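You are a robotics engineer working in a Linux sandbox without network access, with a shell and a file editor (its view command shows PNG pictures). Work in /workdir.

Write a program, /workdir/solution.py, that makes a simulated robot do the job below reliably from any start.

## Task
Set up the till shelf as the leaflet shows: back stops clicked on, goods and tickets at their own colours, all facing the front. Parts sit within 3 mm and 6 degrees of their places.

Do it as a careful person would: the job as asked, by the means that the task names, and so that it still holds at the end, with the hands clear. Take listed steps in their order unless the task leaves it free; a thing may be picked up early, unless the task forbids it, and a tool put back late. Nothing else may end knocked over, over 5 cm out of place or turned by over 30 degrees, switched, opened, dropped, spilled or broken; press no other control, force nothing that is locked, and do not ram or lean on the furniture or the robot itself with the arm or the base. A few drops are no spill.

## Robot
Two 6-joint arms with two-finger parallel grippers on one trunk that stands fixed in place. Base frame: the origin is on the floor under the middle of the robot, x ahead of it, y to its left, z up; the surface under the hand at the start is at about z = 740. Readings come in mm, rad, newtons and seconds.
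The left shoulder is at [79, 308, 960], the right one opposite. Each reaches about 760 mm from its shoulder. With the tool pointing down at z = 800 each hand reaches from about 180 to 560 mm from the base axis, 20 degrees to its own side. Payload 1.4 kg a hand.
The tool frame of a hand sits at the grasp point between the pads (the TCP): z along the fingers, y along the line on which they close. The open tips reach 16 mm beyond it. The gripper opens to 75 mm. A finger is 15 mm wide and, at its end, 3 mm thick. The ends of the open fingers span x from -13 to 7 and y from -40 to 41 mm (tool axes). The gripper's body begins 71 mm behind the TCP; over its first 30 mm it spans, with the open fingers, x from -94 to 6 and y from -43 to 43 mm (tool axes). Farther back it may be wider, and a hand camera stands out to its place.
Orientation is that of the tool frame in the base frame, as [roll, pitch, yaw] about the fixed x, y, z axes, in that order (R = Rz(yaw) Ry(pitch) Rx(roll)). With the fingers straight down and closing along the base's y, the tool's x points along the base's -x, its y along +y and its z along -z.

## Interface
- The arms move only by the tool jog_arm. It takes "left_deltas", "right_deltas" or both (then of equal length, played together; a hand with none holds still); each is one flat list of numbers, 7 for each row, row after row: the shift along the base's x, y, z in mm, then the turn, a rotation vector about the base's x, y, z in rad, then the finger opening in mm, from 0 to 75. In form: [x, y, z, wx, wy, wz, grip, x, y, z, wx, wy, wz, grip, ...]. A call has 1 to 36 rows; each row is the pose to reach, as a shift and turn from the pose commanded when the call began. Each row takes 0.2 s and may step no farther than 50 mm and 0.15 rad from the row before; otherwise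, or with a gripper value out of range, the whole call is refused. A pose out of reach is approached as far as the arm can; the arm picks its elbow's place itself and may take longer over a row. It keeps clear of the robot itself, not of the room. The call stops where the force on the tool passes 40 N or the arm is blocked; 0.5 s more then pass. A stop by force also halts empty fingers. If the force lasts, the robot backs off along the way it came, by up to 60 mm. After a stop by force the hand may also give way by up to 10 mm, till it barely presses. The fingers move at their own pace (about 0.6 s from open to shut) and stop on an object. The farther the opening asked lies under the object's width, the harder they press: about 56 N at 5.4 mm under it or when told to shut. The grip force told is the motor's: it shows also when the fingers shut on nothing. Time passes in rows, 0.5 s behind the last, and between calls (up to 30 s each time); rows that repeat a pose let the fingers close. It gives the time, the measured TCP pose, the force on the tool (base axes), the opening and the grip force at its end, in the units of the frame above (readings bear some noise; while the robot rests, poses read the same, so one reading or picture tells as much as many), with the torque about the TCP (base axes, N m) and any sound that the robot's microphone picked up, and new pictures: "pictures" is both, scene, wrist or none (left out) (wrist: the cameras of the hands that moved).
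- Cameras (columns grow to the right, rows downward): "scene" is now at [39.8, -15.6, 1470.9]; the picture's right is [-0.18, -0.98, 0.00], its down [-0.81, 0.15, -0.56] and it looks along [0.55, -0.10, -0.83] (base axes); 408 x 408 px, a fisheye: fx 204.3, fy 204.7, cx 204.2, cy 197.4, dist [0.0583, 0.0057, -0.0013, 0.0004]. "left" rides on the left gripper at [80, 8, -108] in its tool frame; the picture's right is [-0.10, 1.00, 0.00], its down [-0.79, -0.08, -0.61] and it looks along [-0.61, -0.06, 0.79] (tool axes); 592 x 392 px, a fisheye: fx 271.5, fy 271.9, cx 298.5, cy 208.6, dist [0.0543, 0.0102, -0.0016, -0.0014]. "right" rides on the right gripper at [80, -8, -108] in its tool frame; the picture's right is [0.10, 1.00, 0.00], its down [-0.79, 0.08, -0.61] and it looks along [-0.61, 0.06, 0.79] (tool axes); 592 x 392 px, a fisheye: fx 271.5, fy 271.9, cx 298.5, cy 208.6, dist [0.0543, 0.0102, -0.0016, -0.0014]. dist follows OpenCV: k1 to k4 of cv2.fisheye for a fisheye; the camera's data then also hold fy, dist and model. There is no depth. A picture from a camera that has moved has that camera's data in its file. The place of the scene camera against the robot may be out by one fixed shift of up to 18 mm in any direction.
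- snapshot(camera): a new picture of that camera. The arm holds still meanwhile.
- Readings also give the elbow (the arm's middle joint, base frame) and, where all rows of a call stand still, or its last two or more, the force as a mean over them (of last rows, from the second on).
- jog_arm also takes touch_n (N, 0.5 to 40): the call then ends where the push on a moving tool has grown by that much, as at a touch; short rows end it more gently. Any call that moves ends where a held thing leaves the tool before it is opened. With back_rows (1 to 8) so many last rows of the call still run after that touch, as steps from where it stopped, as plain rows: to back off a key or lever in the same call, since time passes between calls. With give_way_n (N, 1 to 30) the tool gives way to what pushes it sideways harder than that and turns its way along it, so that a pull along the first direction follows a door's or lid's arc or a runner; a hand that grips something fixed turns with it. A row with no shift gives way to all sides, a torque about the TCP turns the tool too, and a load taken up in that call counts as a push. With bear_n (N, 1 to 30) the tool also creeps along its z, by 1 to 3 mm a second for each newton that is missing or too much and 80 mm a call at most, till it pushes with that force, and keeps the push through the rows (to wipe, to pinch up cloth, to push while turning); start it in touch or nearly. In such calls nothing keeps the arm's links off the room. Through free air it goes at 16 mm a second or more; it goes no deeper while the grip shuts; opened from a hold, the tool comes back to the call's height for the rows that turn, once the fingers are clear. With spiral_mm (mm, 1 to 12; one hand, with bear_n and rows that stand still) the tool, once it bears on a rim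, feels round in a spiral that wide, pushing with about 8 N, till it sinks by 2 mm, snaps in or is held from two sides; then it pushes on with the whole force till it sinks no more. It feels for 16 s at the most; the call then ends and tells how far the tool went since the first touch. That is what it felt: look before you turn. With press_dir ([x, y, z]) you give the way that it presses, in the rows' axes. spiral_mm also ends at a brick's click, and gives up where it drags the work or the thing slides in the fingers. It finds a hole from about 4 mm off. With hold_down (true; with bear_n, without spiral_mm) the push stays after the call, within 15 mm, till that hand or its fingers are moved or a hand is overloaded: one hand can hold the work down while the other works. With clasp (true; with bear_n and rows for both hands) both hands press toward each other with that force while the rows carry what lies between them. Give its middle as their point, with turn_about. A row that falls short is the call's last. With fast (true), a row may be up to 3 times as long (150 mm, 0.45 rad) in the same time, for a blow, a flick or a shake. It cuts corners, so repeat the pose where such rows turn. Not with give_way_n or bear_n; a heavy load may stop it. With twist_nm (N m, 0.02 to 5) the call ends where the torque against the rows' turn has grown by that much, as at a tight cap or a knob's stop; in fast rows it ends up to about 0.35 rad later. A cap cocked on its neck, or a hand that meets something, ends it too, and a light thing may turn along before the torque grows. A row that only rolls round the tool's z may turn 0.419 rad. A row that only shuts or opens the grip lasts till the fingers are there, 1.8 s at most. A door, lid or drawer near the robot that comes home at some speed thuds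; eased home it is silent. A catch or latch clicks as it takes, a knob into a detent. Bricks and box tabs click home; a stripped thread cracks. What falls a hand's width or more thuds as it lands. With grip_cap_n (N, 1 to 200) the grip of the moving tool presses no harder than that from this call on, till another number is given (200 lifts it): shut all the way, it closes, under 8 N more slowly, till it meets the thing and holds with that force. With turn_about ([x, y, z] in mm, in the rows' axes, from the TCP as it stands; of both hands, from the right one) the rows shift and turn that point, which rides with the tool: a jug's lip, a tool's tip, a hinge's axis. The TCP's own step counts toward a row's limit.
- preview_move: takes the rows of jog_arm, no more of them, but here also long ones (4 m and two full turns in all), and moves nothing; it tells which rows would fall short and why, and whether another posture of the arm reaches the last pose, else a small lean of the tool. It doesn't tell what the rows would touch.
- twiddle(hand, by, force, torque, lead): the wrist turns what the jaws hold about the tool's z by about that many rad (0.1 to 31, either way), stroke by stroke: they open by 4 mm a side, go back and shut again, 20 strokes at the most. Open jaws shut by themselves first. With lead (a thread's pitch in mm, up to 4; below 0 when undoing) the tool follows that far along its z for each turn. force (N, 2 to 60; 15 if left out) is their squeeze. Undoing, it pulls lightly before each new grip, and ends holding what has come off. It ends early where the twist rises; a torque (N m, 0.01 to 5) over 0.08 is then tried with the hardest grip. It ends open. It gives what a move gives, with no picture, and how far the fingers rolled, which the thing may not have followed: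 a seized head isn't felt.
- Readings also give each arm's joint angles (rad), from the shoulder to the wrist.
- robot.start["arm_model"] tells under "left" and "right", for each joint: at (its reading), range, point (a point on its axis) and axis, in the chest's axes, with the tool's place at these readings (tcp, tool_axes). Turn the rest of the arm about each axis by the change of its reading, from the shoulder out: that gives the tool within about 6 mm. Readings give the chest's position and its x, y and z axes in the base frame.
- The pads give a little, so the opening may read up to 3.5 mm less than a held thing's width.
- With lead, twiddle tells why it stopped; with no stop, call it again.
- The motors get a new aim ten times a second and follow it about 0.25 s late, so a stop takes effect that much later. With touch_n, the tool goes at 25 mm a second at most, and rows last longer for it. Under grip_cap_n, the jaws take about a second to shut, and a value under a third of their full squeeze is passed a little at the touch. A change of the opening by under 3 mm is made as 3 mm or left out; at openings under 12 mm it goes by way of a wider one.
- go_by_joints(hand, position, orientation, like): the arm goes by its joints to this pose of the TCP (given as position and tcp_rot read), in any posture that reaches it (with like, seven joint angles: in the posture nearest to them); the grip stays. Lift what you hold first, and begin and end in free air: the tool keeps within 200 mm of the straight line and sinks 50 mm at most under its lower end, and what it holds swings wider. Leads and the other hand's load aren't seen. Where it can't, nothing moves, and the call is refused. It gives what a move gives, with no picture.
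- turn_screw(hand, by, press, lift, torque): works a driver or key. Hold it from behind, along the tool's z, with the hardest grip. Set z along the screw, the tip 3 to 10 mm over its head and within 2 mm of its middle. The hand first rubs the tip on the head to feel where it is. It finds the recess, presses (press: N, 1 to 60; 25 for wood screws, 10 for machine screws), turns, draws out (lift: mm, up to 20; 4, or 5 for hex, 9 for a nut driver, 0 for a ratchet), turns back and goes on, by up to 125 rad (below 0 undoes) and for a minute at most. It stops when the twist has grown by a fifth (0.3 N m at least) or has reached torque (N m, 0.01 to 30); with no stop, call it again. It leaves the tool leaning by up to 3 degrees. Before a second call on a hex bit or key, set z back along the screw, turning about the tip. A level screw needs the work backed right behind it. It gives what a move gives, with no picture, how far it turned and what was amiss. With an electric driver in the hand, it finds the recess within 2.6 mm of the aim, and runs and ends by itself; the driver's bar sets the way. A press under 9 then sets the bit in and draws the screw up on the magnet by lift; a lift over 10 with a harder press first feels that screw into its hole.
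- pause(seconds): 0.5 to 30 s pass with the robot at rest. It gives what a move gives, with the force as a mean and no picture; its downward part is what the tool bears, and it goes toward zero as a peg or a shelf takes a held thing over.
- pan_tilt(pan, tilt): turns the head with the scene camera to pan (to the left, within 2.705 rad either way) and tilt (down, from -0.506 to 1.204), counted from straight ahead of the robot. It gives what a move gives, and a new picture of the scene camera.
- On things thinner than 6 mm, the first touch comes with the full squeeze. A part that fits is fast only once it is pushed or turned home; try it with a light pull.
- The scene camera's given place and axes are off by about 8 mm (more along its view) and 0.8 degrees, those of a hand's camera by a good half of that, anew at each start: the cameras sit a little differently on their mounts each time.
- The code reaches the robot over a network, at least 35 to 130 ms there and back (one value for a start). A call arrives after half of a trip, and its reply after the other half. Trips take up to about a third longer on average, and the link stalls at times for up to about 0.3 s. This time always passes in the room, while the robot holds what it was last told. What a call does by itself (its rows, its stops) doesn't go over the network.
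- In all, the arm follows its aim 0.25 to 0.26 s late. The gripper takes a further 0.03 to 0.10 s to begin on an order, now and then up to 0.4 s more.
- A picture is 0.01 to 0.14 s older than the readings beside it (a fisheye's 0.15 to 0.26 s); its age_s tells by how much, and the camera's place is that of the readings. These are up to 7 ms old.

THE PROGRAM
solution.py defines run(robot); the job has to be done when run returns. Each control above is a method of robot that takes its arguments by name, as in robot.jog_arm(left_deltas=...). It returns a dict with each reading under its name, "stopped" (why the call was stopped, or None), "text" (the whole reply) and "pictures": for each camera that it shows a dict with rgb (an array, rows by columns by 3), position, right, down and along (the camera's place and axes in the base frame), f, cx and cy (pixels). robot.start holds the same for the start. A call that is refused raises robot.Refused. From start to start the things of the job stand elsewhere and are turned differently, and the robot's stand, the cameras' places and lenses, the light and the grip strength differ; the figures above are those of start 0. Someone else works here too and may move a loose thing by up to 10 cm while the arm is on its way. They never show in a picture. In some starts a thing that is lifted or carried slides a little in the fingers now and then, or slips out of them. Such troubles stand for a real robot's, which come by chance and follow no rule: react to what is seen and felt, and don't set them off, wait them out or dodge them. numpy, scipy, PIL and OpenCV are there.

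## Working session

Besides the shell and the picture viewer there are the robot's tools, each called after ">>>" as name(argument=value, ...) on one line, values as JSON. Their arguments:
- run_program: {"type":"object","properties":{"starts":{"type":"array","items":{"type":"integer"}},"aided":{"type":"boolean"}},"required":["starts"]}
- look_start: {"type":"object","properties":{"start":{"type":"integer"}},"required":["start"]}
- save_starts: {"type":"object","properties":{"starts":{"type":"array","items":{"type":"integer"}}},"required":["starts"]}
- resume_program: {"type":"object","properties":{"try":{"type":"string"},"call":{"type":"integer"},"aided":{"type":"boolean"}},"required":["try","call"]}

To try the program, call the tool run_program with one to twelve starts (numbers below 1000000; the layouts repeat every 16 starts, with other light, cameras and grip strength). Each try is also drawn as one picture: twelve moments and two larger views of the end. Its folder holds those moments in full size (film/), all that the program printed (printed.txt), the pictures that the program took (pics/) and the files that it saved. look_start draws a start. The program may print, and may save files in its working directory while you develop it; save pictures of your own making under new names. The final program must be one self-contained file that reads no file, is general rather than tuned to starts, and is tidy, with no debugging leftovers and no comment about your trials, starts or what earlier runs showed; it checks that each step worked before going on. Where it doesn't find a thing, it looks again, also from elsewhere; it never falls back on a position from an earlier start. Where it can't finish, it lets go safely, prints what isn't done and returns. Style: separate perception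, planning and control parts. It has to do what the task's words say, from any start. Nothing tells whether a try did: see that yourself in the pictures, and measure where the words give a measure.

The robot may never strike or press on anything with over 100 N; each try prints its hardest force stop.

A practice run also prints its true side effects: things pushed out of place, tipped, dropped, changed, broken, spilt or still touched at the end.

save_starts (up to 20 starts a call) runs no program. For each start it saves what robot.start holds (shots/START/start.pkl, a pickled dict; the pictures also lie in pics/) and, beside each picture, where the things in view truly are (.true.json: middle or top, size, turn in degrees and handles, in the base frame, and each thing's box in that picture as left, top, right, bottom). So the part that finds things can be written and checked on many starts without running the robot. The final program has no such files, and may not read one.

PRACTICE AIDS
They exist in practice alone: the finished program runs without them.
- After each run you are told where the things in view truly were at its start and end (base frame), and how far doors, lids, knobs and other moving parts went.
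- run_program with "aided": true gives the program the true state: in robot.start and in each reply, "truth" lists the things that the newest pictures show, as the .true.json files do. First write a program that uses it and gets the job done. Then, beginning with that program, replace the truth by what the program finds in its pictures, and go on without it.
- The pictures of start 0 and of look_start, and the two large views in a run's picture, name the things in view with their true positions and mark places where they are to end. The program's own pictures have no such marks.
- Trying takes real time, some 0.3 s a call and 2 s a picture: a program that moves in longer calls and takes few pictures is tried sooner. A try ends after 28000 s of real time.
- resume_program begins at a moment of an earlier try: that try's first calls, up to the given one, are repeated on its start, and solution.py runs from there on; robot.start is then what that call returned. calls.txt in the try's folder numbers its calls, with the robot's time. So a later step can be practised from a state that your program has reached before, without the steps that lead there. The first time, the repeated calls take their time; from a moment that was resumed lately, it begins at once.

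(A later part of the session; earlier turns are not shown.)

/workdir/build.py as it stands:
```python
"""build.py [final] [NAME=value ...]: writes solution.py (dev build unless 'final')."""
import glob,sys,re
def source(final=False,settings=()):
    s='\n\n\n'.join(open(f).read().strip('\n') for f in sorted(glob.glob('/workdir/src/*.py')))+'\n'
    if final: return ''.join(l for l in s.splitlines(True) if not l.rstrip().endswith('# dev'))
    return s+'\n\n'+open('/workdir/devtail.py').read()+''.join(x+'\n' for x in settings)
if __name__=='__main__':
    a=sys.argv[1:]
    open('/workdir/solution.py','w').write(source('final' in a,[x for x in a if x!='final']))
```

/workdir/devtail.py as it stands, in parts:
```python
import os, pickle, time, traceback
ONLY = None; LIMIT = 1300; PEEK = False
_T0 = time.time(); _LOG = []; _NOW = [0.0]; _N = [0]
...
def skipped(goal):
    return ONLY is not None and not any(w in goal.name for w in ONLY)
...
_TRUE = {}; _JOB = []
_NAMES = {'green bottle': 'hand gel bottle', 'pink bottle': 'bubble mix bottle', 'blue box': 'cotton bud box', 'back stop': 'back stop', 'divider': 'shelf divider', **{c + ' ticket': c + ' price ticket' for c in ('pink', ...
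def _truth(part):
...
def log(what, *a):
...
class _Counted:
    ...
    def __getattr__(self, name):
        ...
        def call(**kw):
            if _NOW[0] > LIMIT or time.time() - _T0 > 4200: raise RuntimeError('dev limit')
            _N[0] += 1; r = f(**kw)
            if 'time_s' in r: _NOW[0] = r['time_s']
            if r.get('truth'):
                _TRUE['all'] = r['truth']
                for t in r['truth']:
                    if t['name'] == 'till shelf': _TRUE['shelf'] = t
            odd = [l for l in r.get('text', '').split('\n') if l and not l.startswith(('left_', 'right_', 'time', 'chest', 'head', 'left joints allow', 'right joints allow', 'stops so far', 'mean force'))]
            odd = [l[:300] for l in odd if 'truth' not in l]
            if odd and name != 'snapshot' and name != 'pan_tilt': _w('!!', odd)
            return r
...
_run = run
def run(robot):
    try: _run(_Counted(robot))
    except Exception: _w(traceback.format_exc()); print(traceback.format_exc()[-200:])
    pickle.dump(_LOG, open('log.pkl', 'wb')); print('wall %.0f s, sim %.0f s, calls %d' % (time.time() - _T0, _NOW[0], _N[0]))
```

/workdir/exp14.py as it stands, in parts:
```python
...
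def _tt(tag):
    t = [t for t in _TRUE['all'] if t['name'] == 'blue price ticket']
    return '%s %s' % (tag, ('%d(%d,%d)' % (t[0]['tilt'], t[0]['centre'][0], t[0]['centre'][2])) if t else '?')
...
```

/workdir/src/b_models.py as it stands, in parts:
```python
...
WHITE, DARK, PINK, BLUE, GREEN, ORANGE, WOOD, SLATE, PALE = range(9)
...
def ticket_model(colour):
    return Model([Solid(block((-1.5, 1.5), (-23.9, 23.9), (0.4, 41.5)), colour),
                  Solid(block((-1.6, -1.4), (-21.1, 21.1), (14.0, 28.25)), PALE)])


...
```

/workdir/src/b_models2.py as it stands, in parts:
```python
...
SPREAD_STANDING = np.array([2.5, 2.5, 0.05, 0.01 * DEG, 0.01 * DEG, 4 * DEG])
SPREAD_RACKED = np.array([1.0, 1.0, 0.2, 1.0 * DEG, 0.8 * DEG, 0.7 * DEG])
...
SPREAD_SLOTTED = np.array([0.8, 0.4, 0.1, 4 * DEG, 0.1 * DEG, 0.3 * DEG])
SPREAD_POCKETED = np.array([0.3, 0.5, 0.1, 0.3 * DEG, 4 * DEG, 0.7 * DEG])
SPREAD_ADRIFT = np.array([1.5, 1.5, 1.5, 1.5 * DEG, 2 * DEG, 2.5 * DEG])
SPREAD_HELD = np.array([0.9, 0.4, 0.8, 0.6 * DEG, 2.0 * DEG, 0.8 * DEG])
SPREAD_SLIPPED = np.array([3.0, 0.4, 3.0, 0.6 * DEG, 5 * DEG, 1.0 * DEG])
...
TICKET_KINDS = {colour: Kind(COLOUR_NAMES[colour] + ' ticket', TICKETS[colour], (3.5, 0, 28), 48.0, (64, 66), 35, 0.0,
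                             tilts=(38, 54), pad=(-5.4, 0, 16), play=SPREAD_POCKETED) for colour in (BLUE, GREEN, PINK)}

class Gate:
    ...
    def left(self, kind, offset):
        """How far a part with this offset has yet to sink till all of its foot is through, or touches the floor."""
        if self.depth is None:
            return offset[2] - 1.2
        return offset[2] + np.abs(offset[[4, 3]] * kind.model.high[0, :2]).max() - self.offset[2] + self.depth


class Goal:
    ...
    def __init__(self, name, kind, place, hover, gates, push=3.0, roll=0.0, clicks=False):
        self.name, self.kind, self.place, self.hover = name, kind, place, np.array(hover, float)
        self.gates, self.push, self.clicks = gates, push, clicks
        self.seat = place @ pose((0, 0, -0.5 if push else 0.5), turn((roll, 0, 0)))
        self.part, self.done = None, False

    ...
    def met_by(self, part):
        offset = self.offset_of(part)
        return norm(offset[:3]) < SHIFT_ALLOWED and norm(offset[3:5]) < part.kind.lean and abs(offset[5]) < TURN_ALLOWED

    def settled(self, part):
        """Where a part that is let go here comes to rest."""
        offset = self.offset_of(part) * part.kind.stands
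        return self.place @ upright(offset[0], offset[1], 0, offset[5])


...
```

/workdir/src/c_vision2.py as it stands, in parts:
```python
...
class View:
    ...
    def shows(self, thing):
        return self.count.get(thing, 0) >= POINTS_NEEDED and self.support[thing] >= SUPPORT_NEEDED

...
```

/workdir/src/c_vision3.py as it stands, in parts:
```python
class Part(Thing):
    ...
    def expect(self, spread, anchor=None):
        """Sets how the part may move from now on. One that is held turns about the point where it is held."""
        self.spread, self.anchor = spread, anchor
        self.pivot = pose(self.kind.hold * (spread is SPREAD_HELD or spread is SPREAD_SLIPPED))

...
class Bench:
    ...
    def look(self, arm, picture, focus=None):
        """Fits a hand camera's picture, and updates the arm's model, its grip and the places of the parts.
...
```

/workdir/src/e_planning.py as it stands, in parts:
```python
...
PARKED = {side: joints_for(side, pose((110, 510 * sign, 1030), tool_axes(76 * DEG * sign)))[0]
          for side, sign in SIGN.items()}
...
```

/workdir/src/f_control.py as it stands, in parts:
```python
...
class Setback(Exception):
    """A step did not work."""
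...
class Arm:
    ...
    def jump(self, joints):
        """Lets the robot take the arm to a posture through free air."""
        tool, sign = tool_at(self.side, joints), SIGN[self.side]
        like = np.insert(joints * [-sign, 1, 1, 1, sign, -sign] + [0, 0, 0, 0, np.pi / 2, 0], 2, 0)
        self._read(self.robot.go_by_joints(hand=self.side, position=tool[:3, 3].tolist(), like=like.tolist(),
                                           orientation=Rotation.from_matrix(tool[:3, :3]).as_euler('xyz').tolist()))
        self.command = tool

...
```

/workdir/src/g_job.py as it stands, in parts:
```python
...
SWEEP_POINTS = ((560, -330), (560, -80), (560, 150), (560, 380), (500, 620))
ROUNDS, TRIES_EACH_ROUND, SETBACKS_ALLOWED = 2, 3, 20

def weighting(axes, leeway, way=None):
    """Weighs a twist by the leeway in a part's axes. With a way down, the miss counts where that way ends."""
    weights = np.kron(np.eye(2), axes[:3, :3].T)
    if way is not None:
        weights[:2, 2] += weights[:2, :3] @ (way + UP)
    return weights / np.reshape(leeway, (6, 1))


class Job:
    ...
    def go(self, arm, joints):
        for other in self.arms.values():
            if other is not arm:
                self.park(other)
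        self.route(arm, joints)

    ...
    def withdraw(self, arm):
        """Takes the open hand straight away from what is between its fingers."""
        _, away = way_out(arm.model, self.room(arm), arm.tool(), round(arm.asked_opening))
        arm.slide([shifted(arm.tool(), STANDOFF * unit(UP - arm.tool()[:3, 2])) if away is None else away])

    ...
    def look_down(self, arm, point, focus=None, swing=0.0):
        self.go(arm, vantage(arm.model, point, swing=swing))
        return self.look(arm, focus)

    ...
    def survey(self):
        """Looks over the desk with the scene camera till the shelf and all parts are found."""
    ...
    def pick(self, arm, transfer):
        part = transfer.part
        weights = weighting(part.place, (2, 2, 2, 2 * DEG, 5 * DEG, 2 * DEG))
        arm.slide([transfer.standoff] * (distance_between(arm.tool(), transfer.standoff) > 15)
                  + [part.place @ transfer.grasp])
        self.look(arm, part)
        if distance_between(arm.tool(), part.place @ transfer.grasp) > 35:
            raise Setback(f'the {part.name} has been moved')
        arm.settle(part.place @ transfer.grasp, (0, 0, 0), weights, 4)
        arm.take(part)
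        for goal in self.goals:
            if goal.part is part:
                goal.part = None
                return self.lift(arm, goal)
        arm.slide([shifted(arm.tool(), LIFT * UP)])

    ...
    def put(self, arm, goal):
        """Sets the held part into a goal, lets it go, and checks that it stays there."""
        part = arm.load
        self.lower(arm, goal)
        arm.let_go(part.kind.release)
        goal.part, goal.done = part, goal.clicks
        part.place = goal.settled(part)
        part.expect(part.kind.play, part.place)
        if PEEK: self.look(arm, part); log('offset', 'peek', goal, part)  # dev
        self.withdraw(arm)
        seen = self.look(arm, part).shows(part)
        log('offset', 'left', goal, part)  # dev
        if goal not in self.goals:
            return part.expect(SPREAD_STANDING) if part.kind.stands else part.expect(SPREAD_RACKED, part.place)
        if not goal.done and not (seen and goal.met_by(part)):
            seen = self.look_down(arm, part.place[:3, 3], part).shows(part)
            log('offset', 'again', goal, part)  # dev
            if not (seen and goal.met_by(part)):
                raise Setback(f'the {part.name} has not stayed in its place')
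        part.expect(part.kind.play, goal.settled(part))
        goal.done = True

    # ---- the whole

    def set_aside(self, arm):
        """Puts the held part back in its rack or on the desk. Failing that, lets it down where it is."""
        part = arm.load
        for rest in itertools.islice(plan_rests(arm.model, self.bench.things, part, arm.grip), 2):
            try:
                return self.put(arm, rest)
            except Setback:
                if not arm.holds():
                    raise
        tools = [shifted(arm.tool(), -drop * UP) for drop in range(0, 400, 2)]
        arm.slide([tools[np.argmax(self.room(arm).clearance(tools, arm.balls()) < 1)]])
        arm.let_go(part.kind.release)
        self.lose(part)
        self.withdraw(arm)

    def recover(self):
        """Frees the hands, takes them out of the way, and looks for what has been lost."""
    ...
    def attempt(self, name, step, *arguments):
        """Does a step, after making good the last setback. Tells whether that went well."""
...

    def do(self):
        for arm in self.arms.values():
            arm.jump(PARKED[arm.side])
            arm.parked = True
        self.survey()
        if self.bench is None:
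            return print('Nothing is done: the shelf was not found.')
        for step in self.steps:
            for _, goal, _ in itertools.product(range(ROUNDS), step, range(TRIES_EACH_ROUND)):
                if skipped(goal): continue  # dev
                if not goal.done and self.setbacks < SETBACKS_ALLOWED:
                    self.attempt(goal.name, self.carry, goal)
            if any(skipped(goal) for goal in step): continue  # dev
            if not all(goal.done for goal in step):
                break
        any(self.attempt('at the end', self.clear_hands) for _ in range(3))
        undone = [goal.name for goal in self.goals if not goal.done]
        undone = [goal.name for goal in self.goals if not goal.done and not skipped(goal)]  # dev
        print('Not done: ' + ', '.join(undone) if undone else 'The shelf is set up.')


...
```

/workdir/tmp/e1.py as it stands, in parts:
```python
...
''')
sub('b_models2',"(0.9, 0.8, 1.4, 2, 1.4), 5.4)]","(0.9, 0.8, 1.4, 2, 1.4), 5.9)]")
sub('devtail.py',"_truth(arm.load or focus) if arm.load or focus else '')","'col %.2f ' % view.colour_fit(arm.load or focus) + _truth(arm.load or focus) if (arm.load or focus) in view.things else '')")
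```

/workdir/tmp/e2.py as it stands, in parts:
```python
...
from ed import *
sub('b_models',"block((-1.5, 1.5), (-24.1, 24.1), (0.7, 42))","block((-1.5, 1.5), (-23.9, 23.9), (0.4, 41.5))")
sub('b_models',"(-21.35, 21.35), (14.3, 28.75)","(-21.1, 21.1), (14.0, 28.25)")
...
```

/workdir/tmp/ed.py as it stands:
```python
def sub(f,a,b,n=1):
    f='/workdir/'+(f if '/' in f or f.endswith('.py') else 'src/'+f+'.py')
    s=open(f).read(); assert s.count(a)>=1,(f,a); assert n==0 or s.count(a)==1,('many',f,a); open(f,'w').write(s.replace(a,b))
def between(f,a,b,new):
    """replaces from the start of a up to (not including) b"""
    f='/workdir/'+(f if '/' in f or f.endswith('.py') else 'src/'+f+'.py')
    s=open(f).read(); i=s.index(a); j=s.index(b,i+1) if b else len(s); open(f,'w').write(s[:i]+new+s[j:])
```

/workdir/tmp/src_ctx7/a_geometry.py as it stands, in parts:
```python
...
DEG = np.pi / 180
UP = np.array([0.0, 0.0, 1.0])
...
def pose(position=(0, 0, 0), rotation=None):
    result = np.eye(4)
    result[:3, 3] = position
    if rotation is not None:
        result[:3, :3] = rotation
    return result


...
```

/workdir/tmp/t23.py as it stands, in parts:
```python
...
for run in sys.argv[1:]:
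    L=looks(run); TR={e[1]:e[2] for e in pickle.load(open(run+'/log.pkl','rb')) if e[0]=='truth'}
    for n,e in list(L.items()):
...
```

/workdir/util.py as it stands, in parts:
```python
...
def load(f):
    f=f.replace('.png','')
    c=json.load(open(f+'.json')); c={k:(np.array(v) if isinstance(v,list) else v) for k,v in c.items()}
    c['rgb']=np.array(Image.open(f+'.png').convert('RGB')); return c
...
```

View /workdir/tmp/a.png

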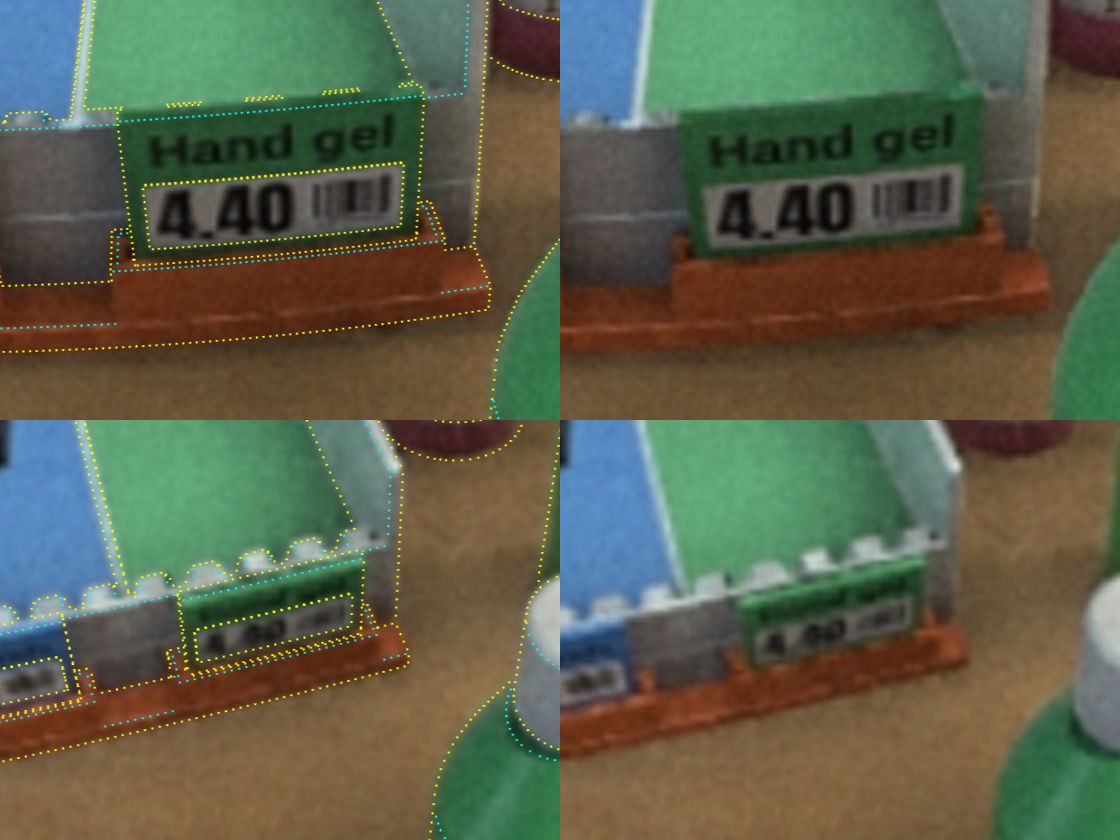

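```bash
cd /workdir && python - <<'E'
import sys; sys.path.insert(0,'tmp')
from ed import *
sub('b_models',"(0.4, 41.5)), colour)","(0.4, 41.7)), colour)")
sub('b_models',"(14.0, 28.25)), PALE)","(14.1, 28.4)), PALE)")
sub('b_models2',"SPREAD_POCKETED = np.array([0.3, 0.5, 0.1, 0.3 * DEG, 4 * DEG, 0.7 * DEG])","SPREAD_POCKETED = np.array([0.25, 0.5, 0.1, 0.3 * DEG, 6 * DEG, 0.7 * DEG])")
sub('c_vision3',"""        \"\"\"Sets how the part may move from now on. One that is held turns about the point where it is held.\"\"\"
        self.spread, self.anchor = spread, anchor
        self.pivot = pose(self.kind.hold * (spread is SPREAD_HELD or spread is SPREAD_SLIPPED))""",
"""        \"\"\"Sets how the part may move from now on. It turns about the point where it is held, or else about its
        foot, half way down a slot.\"\"\"
        self.spread, self.anchor = spread, anchor
        self.pivot = pose(self.kind.hold if spread is SPREAD_HELD or spread is SPREAD_SLIPPED else 5 * UP)""")
sub('b_models2',"play=SPREAD_POCKETED) for colour in (BLUE, GREEN, PINK)}","play=SPREAD_POCKETED, lean=2.4)\n                for colour in (BLUE, GREEN, PINK)}")
sub('b_models2',"        self.part, self.done = None, False","        self.part, self.done, self.viewpoint = None, False, None")
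sub('b_models2',"(0, 0, -0.5 if push else 0.5)","(0, 0, -0.5 if push else 0)")
sub('g_job',"ROUNDS, TRIES_EACH_ROUND, SETBACKS_ALLOWED = 2, 3, 20","ROUNDS, TRIES_EACH_ROUND, SETBACKS_ALLOWED = 5, 3, 25")
sub('g_job',"weights = weighting(part.place, (2, 2, 2, 2 * DEG, 5 * DEG, 2 * DEG))","weights = weighting(part.place, (2 if part.kind.stands else 1, 2, 2, 2 * DEG, 5 * DEG, 2 * DEG))")
between('g_job',"        if PEEK:","    # ---- the whole",'''        self.withdraw(arm)
        goal.viewpoint = arm, arm.joints
        if goal in self.goals:
            return self.check(goal)
        self.look(arm, part)
        part.expect(*((SPREAD_STANDING,) if part.kind.stands else (SPREAD_RACKED, part.place)))

    def check(self, goal):
        """Looks at a part from where the hand left it, and in doubt from above."""
        part, (arm, joints) = goal.part, goal.viewpoint
        if arm.joints is not joints:
            self.go(arm, joints)
        seen = self.look(arm, part).shows(part)
        log('offset', 'left', goal, part)  # dev
        if not goal.clicks and (not seen or part.kind.stands and not goal.met_by(part)):
            seen = self.look_down(arm, part.place[:3, 3], part).shows(part)
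            log('offset', 'again', goal, part)  # dev
        goal.done = goal.clicks or seen and goal.met_by(part)
        if not goal.done:
            raise Setback(f'the {part.name} has not stayed in its place')
        part.expect(part.kind.play, goal.settled(part))

    def check_tickets(self, step):
        """A ticket that is let go a little off the upright sinks slowly to one side of its pocket."""
        tickets = [goal for goal in step if goal.kind in TICKET_KINDS.values()]
        if tickets:
            self.robot.pause(seconds=30)
        for goal in tickets[::-1]:
            self.check(goal)

''')
between('g_job',"    def do(self):","def run(",'''    def complete(self, step):
        """Works on a step of the leaflet, and tells whether all its goals are met."""
        for _ in range(ROUNDS):
            for goal, _ in itertools.product(step, range(TRIES_EACH_ROUND)):
                if not goal.done and self.setbacks < SETBACKS_ALLOWED:
                    self.attempt(goal.name, self.carry, goal)
            if all(goal.done for goal in step) and self.attempt('second look', self.check_tickets, step):
                return True
        return False

    def do(self):
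        for arm in self.arms.values():
            arm.jump(PARKED[arm.side])
            arm.parked = True
        self.survey()
        if self.bench is None:
            return print('Nothing is done: the shelf was not found.')
        for step in self.steps:
            step = [goal for goal in step if not skipped(goal)]  # dev
            if not self.complete(step):
                break
        for _ in range(3):
            if self.attempt('clearing the hands', self.clear_hands):
                break
        undone = [goal.name for goal in self.goals if not goal.done]
        undone = [goal.name for goal in self.goals if not goal.done and not skipped(goal)]  # dev
        print('Not done: ' + ', '.join(undone) if undone else 'The shelf is set up.')


''')
sub('devtail.py',"; PEEK = False","")
sub('devtail.py',"LIMIT = 1300","LIMIT = 1400")
E
cat > tmp/fin.py <<'E'
"""fin.py NNN: last truth of each part against its place (aided runs)"""
import sys,glob,pickle,numpy as np
G={'shelf divider':[(0,49),(0,-35)],'back stop':[(40.5,76.9),(12.5,7),(16.4,-69.9)],'bubble mix bottle':[(2.8,76.9),(-48.5,76.9)],'cotton bud box':[(-18.2,7),(-55.5,7)],'hand gel bottle':[(-15.3,-69.9),(-54.5,-69.9)],'pink price ticket':[(-92.3,76.9)],'blue price ticket':[(-92.3,7)],'green price ticket':[(-92.3,-69.9)]}
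for run in sorted(glob.glob('/workdir/runs/%s_start*'%sys.argv[1])):
    L=pickle.load(open(run+'/log.pkl','rb')); last={}; o=None
    for e in L:
        if e[0]=='truth' and e[2]:
            for t in e[2]:
                if t['name']=='till shelf': o=np.array(t['centre'][:2])+(6,0)
            for t in e[2]:
                for i,g in enumerate(G.get(t['name'],[])):
                    d=np.array(t['centre'][:2])-(o if o is not None else 0)-g
                    if np.abs(d).max()<12: last[t['name'].replace(' price','').split()[0][:4]+t['name'].split()[-1][:1]+str(i)]='%.1f,%.1f y%d t%d'%(*d,t['yaw']+90,t['tilt'])+('!' if np.hypot(*d)>2.4 or abs(t['yaw']+90)>4 or t['tilt']>5 else '')
    print(run.split('/')[-1],' | '.join(k+' '+v for k,v in last.items()))
E
cat > tmp/ev.sh <<'E'
#!/bin/bash
for d in /workdir/runs/$1_start*; do echo "== $(basename $d)"; grep -E "RETRY|SETBACK|!!|SOUGHT|mouth|OFF again|OFF left.*(ticket|divider)|Error" $d/log.txt | grep -v "heard: snap" | sed -E 's/ +/ /g; s/\[ /[/g; s/T err \[[^]]*\] //g; s/yaw [-0-9/]+ //g; s/OFF //' | cut -d' ' -f2,4- | grep -vE "SOUGHT.*\[-?0\.. -?0\.. -?0\..\] \[-?0\.. -?0\.. -?0\..\]" | cut -c1-170; done
python /workdir/tmp/fin.py $1
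E
chmod +x tmp/ev.sh; python tmp/fin.py 024; python build.py && python -c "import solution"
```

```text
024_start32 sheld1 0.0,0.0 y0 t0 | sheld0 0.0,0.0 y0 t0 | backs2 -0.4,-0.1 y0 t0 | backs1 -0.5,0.0 y0 t0 | backs0 0.5,0.1 y0 t0 | cottb0 1.2,-1.0 y-1 t0 | handb0 0.3,-1.1 y-1 t0 | bubbb0 0.2,0.1 y0 t0 | cottb1 -0.5,0.0 y-1 t0 | handb1 -0.5,-0.1 y-1 t0 | bubbb1 -0.5,0.1 y-1 t0 | bluet0 0.3,0.0 y0 t0 | greet0 -1.7,-0.1 y0 t6! | pinkt0 0.3,0.1 y0 t0
024_start37 sheld1 1.0,0.0 y0 t0 | sheld0 1.0,0.0 y0 t0 | backs2 0.6,-0.1 y0 t0 | backs1 0.5,0.0 y1 t0 | backs0 0.5,0.1 y0 t0 | cottb0 0.2,0.0 y0 t0 | handb0 0.3,-0.1 y0 t0 | bubbb0 1.2,-0.9 y2 t0 | cottb1 0.5,-2.0 y0 t0 | handb1 -0.5,-1.1 y0 t0 | bubbb1 -0.5,0.1 y-1 t0 | bluet0 -1.7,-1.0 y0 t6! | greet0 0.3,-0.1 y0 t0 | pinkt0 0.3,0.1 y0 t0
024_start41 sheld1 0.0,-1.0 y0 t0 | sheld0 0.0,-2.0 y0 t5 | backs2 -0.4,-0.1 y1 t0 | backs1 0.5,0.0 y-1 t0 | backs0 0.5,0.1 y0 t0 | cottb0 -0.8,-2.0 y0 t0 | handb0 0.3,0.9 y0 t0 | bubbb0 1.2,1.1 y0 t0 | cottb1 -0.5,-2.0 y0 t0 | handb1 -0.5,-0.1 y-1 t0 | bubbb1 -0.5,0.1 y-1 t0 | bluet0 0.3,0.0 y0 t0 | greet0 -1.7,-0.1 y0 t6! | pinkt0 0.3,0.1 y0 t1
```

>>> run_program(starts=[35,38,17], aided=true)

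```text
start 35: the program ran to its end; ended at 840 s after 589 calls; force stops 0; side effects: none; picture: runs/027_start35/film.png
truly, at the start (base frame, mm): shelf divider middle [540.0, 153.0, 775.0], turned -90.0 degrees; shelf divider middle [540.0, 107.0, 775.0], turned -90.0 degrees; bubble mix bottle middle [544.0, -267.0, 801.0], turned -92.0 degrees; bubble mix bottle middle [699.0, -362.0, 801.0], turned -96.0 degrees; pink price ticket middle [585.0, 225.0, 769.0], turned -90.0 degrees; cotton bud box middle [646.0, -242.0, 799.0], turned -88.0 degrees; cotton bud box middle [441.0, -332.0, 799.0], turned -103.0 degrees; blue price ticket middle [465.0, 225.0, 769.0], turned -90.0 degrees; hand gel bottle middle [437.0, -227.0, 803.0], turned -80.0 degrees; hand gel bottle middle [568.0, -348.0, 803.0], turned -113.0 degrees; green price ticket middle [525.0, 225.0, 769.0], turned -90.0 degrees; back stop middle [468.0, 316.0, 774.0], turned -81.0 degrees; back stop middle [413.0, 235.0, 774.0], turned -107.0 degrees; back stop middle [553.0, 365.0, 774.0], turned -68.0 degrees; till shelf middle [534.0, -50.0, 774.0], turned -90.0 degrees
truly, at the end (base frame, mm): shelf divider middle [540.0, -3.0, 791.0], turned -90.0 degrees; shelf divider middle [540.0, -85.0, 791.0], turned -90.0 degrees; bubble mix bottle middle [493.0, 27.0, 825.0], turned -91.0 degrees; bubble mix bottle middle [543.0, 26.0, 825.0], turned -91.0 degrees; pink price ticket middle [585.0, 225.0, 769.0], turned -90.0 degrees; cotton bud box middle [628.0, -248.0, 758.0], turned -68.0 degrees; cotton bud box middle [521.0, -44.0, 823.0], turned -90.0 degrees; blue price ticket middle [465.0, 225.0, 769.0], turned -90.0 degrees; hand gel bottle middle [485.0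, -120.0, 827.0], turned -91.0 degrees; hand gel bottle middle [526.0, -120.0, 827.0], turned -89.0 degrees; green price ticket middle [525.0, 225.0, 769.0], turned -90.0 degrees
rear blue box: the right arm was stopped: stopped in row 4 (right hand): the held thing left the tool; the commanded pose is now the measured one
front blue box: the blue box is not where it was
front blue box: the blue box is not where it was
front blue box: the blue box is not where it was
front blue box: the blue box is not where it was
front blue box: the blue box is not where it was
front blue box: no blue box is to be found
front blue box: the blue box is not where it was
front blue box: the blue box is not where it was
front blue box: the blue box is not where it was
front blue box: the blue box is not where it was
front blue box: the blue box is not where it was
front blue box: the blue box is not where it was
front blue box: the blue box is not where it was
front blue box: the blue box is not where it was
front blue box: the blue box is not where it was
Not done: front blue box, blue ticket, green ticket, pink ticket
wall 1685 s, sim 840 s, calls 589

start 38: the program ran to its end; ended at 1401 s after 1117 calls; force stops 2, the hardest at 40 N; side effects: ts shelf is still touched; ts ticket0 is still touched; picture: runs/027_start38/film.png
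truly, at the start (base frame, mm): shelf divider middle [490.0, 503.0, 775.0], turned -90.0 degrees; shelf divider middle [490.0, 457.0, 775.0], turned -90.0 degrees; bubble mix bottle middle [490.0, 137.0, 801.0], turned -86.0 degrees; bubble mix bottle middle [680.0, 10.0, 801.0], turned -80.0 degrees; pink price ticket middle [535.0, 575.0, 769.0], turned -90.0 degrees; cotton bud box middle [593.0, 100.0, 799.0], turned -80.0 degrees; cotton bud box middle [296.0, 85.0, 799.0], turned -101.0 degrees; blue price ticket middle [415.0, 575.0, 769.0], turned -90.0 degrees; hand gel bottle middle [387.0, 107.0, 803.0], turned -96.0 degrees; hand gel bottle middle [524.0, 35.0, 803.0], turned -96.0 degrees; green price ticket middle [475.0, 575.0, 769.0], turned -90.0 degrees; back stop middle [354.0, 675.0, 774.0], turned -73.0 degrees; back stop middle [604.0, 584.0, 774.0], turned -87.0 degrees; back stop middle [567.0, 706.0, 774.0], turned -98.0 degrees
truly, at the end (base frame, mm): shelf divider middle [491.0, 349.0, 791.0], turned -90.0 degrees; shelf divider middle [491.0, 265.0, 791.0], turned -90.0 degrees; bubble mix bottle middle [442.0, 378.0, 825.0], turned -92.0 degrees; bubble mix bottle middle [495.0, 377.0, 825.0], turned -89.0 degrees; pink price ticket middle [399.0, 379.0, 785.0], turned -91.0 degrees; cotton bud box middle [473.0, 307.0, 823.0], turned -90.0 degrees; cotton bud box middle [435.0, 308.0, 823.0], turned -90.0 degrees; blue price ticket middle [399.0, 308.0, 769.0], turned -90.0 degrees; hand gel bottle middle [436.0, 230.0, 827.0], turned -90.0 degrees; hand gel bottle middle [476.0, 231.0, 827.0], turned -90.0 degrees; green price ticket middle [398.0, 230.0, 769.0], turned -90.0 degrees; till shelf middle [485.0, 300.0, 774.0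], turned -90.0 degrees; leaflet middle [788.0, 277.0, 873.0], turned -82.0 degrees
pink ticket: the left arm was stopped: stopped in row 3 (left hand): the force on the tool passed its limit at 40 N (the readings are from after the stop); the commanded pose is now the measured one
second look: the pink ticket has not stayed in its place
in call
    if _NOW[0] > LIMIT or time.time() - _T0 > 4200: raise RuntimeError('dev limit')
                                                    ^^^^^^^^^^^^^^^^^^^^^^^^^^^^^^^
RuntimeError: dev limit

wall 3299 s, sim 1401 s, calls 1117

start 17: the program ran to its end; ended at 630 s after 427 calls; force stops 0; side effects: none; picture: runs/027_start17/film.png
truly, at the start (base frame, mm): shelf divider middle [540.0, 103.0, 775.0], turned -90.0 degrees; shelf divider middle [540.0, 57.0, 775.0], turned -90.0 degrees; bubble mix bottle middle [561.0, -310.0, 801.0], turned -85.0 degrees; bubble mix bottle middle [690.0, -368.0, 801.0], turned -86.0 degrees; pink price ticket middle [585.0, 175.0, 769.0], turned -90.0 degrees; cotton bud box middle [716.0, -191.0, 799.0], turned -89.0 degrees; cotton bud box middle [440.0, -405.0, 799.0], turned -59.0 degrees; blue price ticket middle [465.0, 175.0, 769.0], turned -90.0 degrees; hand gel bottle middle [404.0, -278.0, 803.0], turned -114.0 degrees; hand gel bottle middle [536.0, -414.0, 803.0], turned -83.0 degrees; green price ticket middle [525.0, 175.0, 769.0], turned -90.0 degrees; back stop middle [363.0, 213.0, 774.0], turned -60.0 degrees; back stop middle [516.0, 283.0, 774.0], turned -106.0 degrees; back stop middle [689.0, 176.0, 774.0], turned -105.0 degrees; till shelf middle [534.0, -100.0, 774.0], turned -90.0 degrees
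truly, at the end (base frame, mm): shelf divider middle [540.0, -52.0, 791.0], turned -90.0 degrees; shelf divider middle [540.0, -135.0, 791.0], turned -90.0 degrees; bubble mix bottle middle [492.0, -23.0, 825.0], turned -91.0 degrees; bubble mix bottle middle [544.0, -24.0, 825.0], turned -89.0 degrees; pink price ticket middle [448.0, -23.0, 769.0], turned -90.0 degrees; cotton bud box middle [523.0, -94.0, 823.0], turned -88.0 degrees; cotton bud box middle [485.0, -92.0, 823.0], turned -89.0 degrees; blue price ticket middle [448.0, -93.0, 769.0], turned -90.0 degrees; hand gel bottle middle [485.0, -170.0, 827.0], turned -90.0 degrees; hand gel bottle middle [525.0, -170.0, 827.0], turned -91.0 degrees; green price ticket middle [448.0, -170.0, 769.0], turned -90.0 degrees
pink ticket: the pink ticket has not stayed in its place
The shelf is set up.
wall 1285 s, sim 630 s, calls 427
```

```bash
cd /workdir && ls src && wc -l src/*.py && tmp/ev.sh 027 2>&1 | head -120
```

```text
a_geometry.py
b_models.py
b_models2.py
c_vision.py
c_vision2.py
c_vision3.py
d_kinematics.py
e_planning.py
f_control.py
g_job.py
  174 src/a_geometry.py
   95 src/b_models.py
  135 src/b_models2.py
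  173 src/c_vision.py
  222 src/c_vision2.py
  164 src/c_vision3.py
  104 src/d_kinematics.py
  238 src/e_planning.py
  256 src/f_control.py
  381 src/g_job.py
 1942 total
== 027_start17
29 left right divider [0.1 0.5 0.0] [2.9 -0.0 -0.1] tilt 3/3
51 left left divider [-0.1 -0.1 0.0] [-2.2 0.0 -0.2] tilt 2/2
155 mouth [-5.0 -3.0 55.0] ['tilt 3/3', 'tilt 4/5']
246 mouth [-5.0 0.4 55.0] ['tilt 1/0', 'tilt 0/0']
361 left blue ticket [-0.1 0.4 0.0] [0.0 0.3 -0.2] tilt 0/0
382 left green ticket [-0.0 -0.2 0.0] [0.0 -0.0 -0.1] tilt 0/0
384 SOUGHT pink ticket [4.0 -0.5 -2.0] [-0.2 -0.8 -0.6] support 0.87 -> 0.97
400 left pink ticket [0.3 -0.1 0.0] [0.0 -4.6 -0.1] tilt 5/4
400 SETBACK the pink ticket has not stayed in its place
420 left pink ticket [0.0 0.0 -0.0] [0.0 -0.6 -0.0] tilt 1/0
422 left pink ticket [0.1 -0.1 -0.0] [0.0 -1.3 -0.1] tilt 1/0
424 left green ticket [-0.1 -0.2 0.0] [0.1 0.3 -0.1] tilt 0/0
426 left blue ticket [0.0 0.4 -0.0] [-0.0 -0.8 -0.1] tilt 1/0
== 027_start35
27 left right divider [0.1 0.3 0.0] [3.8 0.0 -0.0] tilt 4/4
56 left left divider [-0.0 -0.4 0.0] [-4.4 -0.0 -0.1] tilt 4/5
156 !! ['stopped in row 4 (right hand): the held thing left the tool; the commanded pose is now the measured one']
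156 RETRY the right arm was stopped: stopped in row 4 (right hand): the held thing left the tool; the commanded pose is now the measured one
156 SETBACK the right arm was stopped: stopped in row 4 (right hand): the held thing left the tool; the commanded pose is now the measured one
175 mouth [-5.0 0.3 55.0] ['tilt 4/4', 'tilt 4/5']
321 SETBACK the blue box is not where it was
329 SETBACK the blue box is not where it was
337 SETBACK the blue box is not where it was
454 SETBACK the blue box is not where it was
468 SETBACK the blue box is not where it was
489 SETBACK no blue box is to be found
503 SETBACK the blue box is not where it was
514 SETBACK the blue box is not where it was
522 SETBACK the blue box is not where it was
530 SETBACK the blue box is not where it was
538 SETBACK the blue box is not where it was
546 SETBACK the blue box is not where it was
560 SETBACK the blue box is not where it was
574 SETBACK the blue box is not where it was
585 SETBACK the blue box is not where it was
== 027_start38
31 left right divider [-0.2 0.0 0.0] [2.3 0.0 0.0] tilt 2/3
53 left left divider [-0.1 -0.1 -0.0] [-2.0 -0.0 -0.1] tilt 2/2
142 mouth [-5.0 -3.2 55.0] ['tilt 3/3', 'tilt 5/5']
246 mouth [-5.0 -1.5 55.0] ['tilt 0/0', 'tilt 4/2']
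453 left blue ticket [-0.1 0.3 0.0] [0.0 0.2 -0.2] tilt 0/0
472 left green ticket [-0.1 -0.1 0.0] [0.1 0.8 -0.2] tilt 1/0
685 RETRY the pink ticket does not go in
752 !! ['stopped in row 3 (left hand): the force on the tool passed its limit at 40 N (the readings are from after the stop); the commanded pose is now the measured one']
752 RETRY the left arm was stopped: stopped in row 3 (left hand): the force on the tool passed its limit at 40 N (the readings are from after the stop); the commanded pos
921 !! ['stopped in row 3 (left hand): the force on the tool passed its limit at 40 N (the readings are from after the stop); the commanded pose is now the measured one']
921 RETRY the left arm was stopped: stopped in row 3 (left hand): the force on the tool passed its limit at 40 N (the readings are from after the stop); the commanded pos
922 SETBACK the left arm was stopped: stopped in row 3 (left hand): the force on the tool passed its limit at 40 N (the readings are from after the stop); the commanded p
943 SOUGHT pink ticket [3.1 -0.2 -1.6] [-0.1 -0.5 -0.2] support 0.91 -> 0.95
987 left pink ticket [0.0 0.2 -0.0] [0.0 -1.5 -0.2] tilt 2/1
989 left pink ticket [0.2 -0.3 -0.0] [0.1 -3.4 -0.3] tilt 3/1
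989 SETBACK the pink ticket has not stayed in its place
if > LIMIT or time.time() - _T0 > 4200: raise RuntimeError('dev limit')
dev
027_start17 sheld1 0.0,0.0 y0 t0 | sheld0 0.0,-1.0 y0 t0 | backs2 -0.4,-0.1 y2 t0 | backs1 -0.5,0.0 y1 t0 | backs0 -0.5,0.1 y-1 t0 | cottb0 1.2,-1.0 y2 t0 | handb0 0.3,-0.1 y-1 t0 | bubbb0 1.2,-0.9 y1 t0 | cottb1 0.5,1.0 y1 t0 | handb1 -0.5,-0.1 y0 t0 | bubbb1 0.5,0.1 y-1 t0 | bluet0 0.3,0.0 y0 t0 | greet0 0.3,-0.1 y0 t0 | pinkt0 0.3,0.1 y0 t0
027_start35 sheld1 0.0,0.0 y0 t0 | sheld0 0.0,-2.0 y0 t3 | backs2 -0.4,-0.1 y0 t0 | backs1 -0.5,0.0 y-2 t0 | backs0 -0.5,0.1 y0 t0 | cottb0 -0.8,-1.0 y0 t0 | handb0 1.3,-0.1 y1 t0 | bubbb0 0.2,-0.9 y-1 t0 | handb1 -0.5,-0.1 y-1 t0 | bubbb1 1.5,0.1 y-1 t0
027_start38 sheld1 0.0,0.0 y0 t0 | sheld0 0.0,0.0 y0 t0 | backs2 -0.4,-0.1 y0 t0 | backs1 -0.5,0.0 y-1 t0 | backs0 0.5,0.1 y-1 t0 | cottb0 0.2,0.0 y0 t0 | handb0 0.3,0.9 y0 t0 | bubbb0 1.2,0.1 y1 t0 | cottb1 -0.5,1.0 y0 t0 | handb1 -0.5,-0.1 y0 t0 | bubbb1 -0.5,1.1 y-2 t0 | bluet0 0.3,1.0 y0 t0 | greet0 -0.7,-0.1 y0 t0 | pinkt0 0.3,2.1 y-1 t1
```

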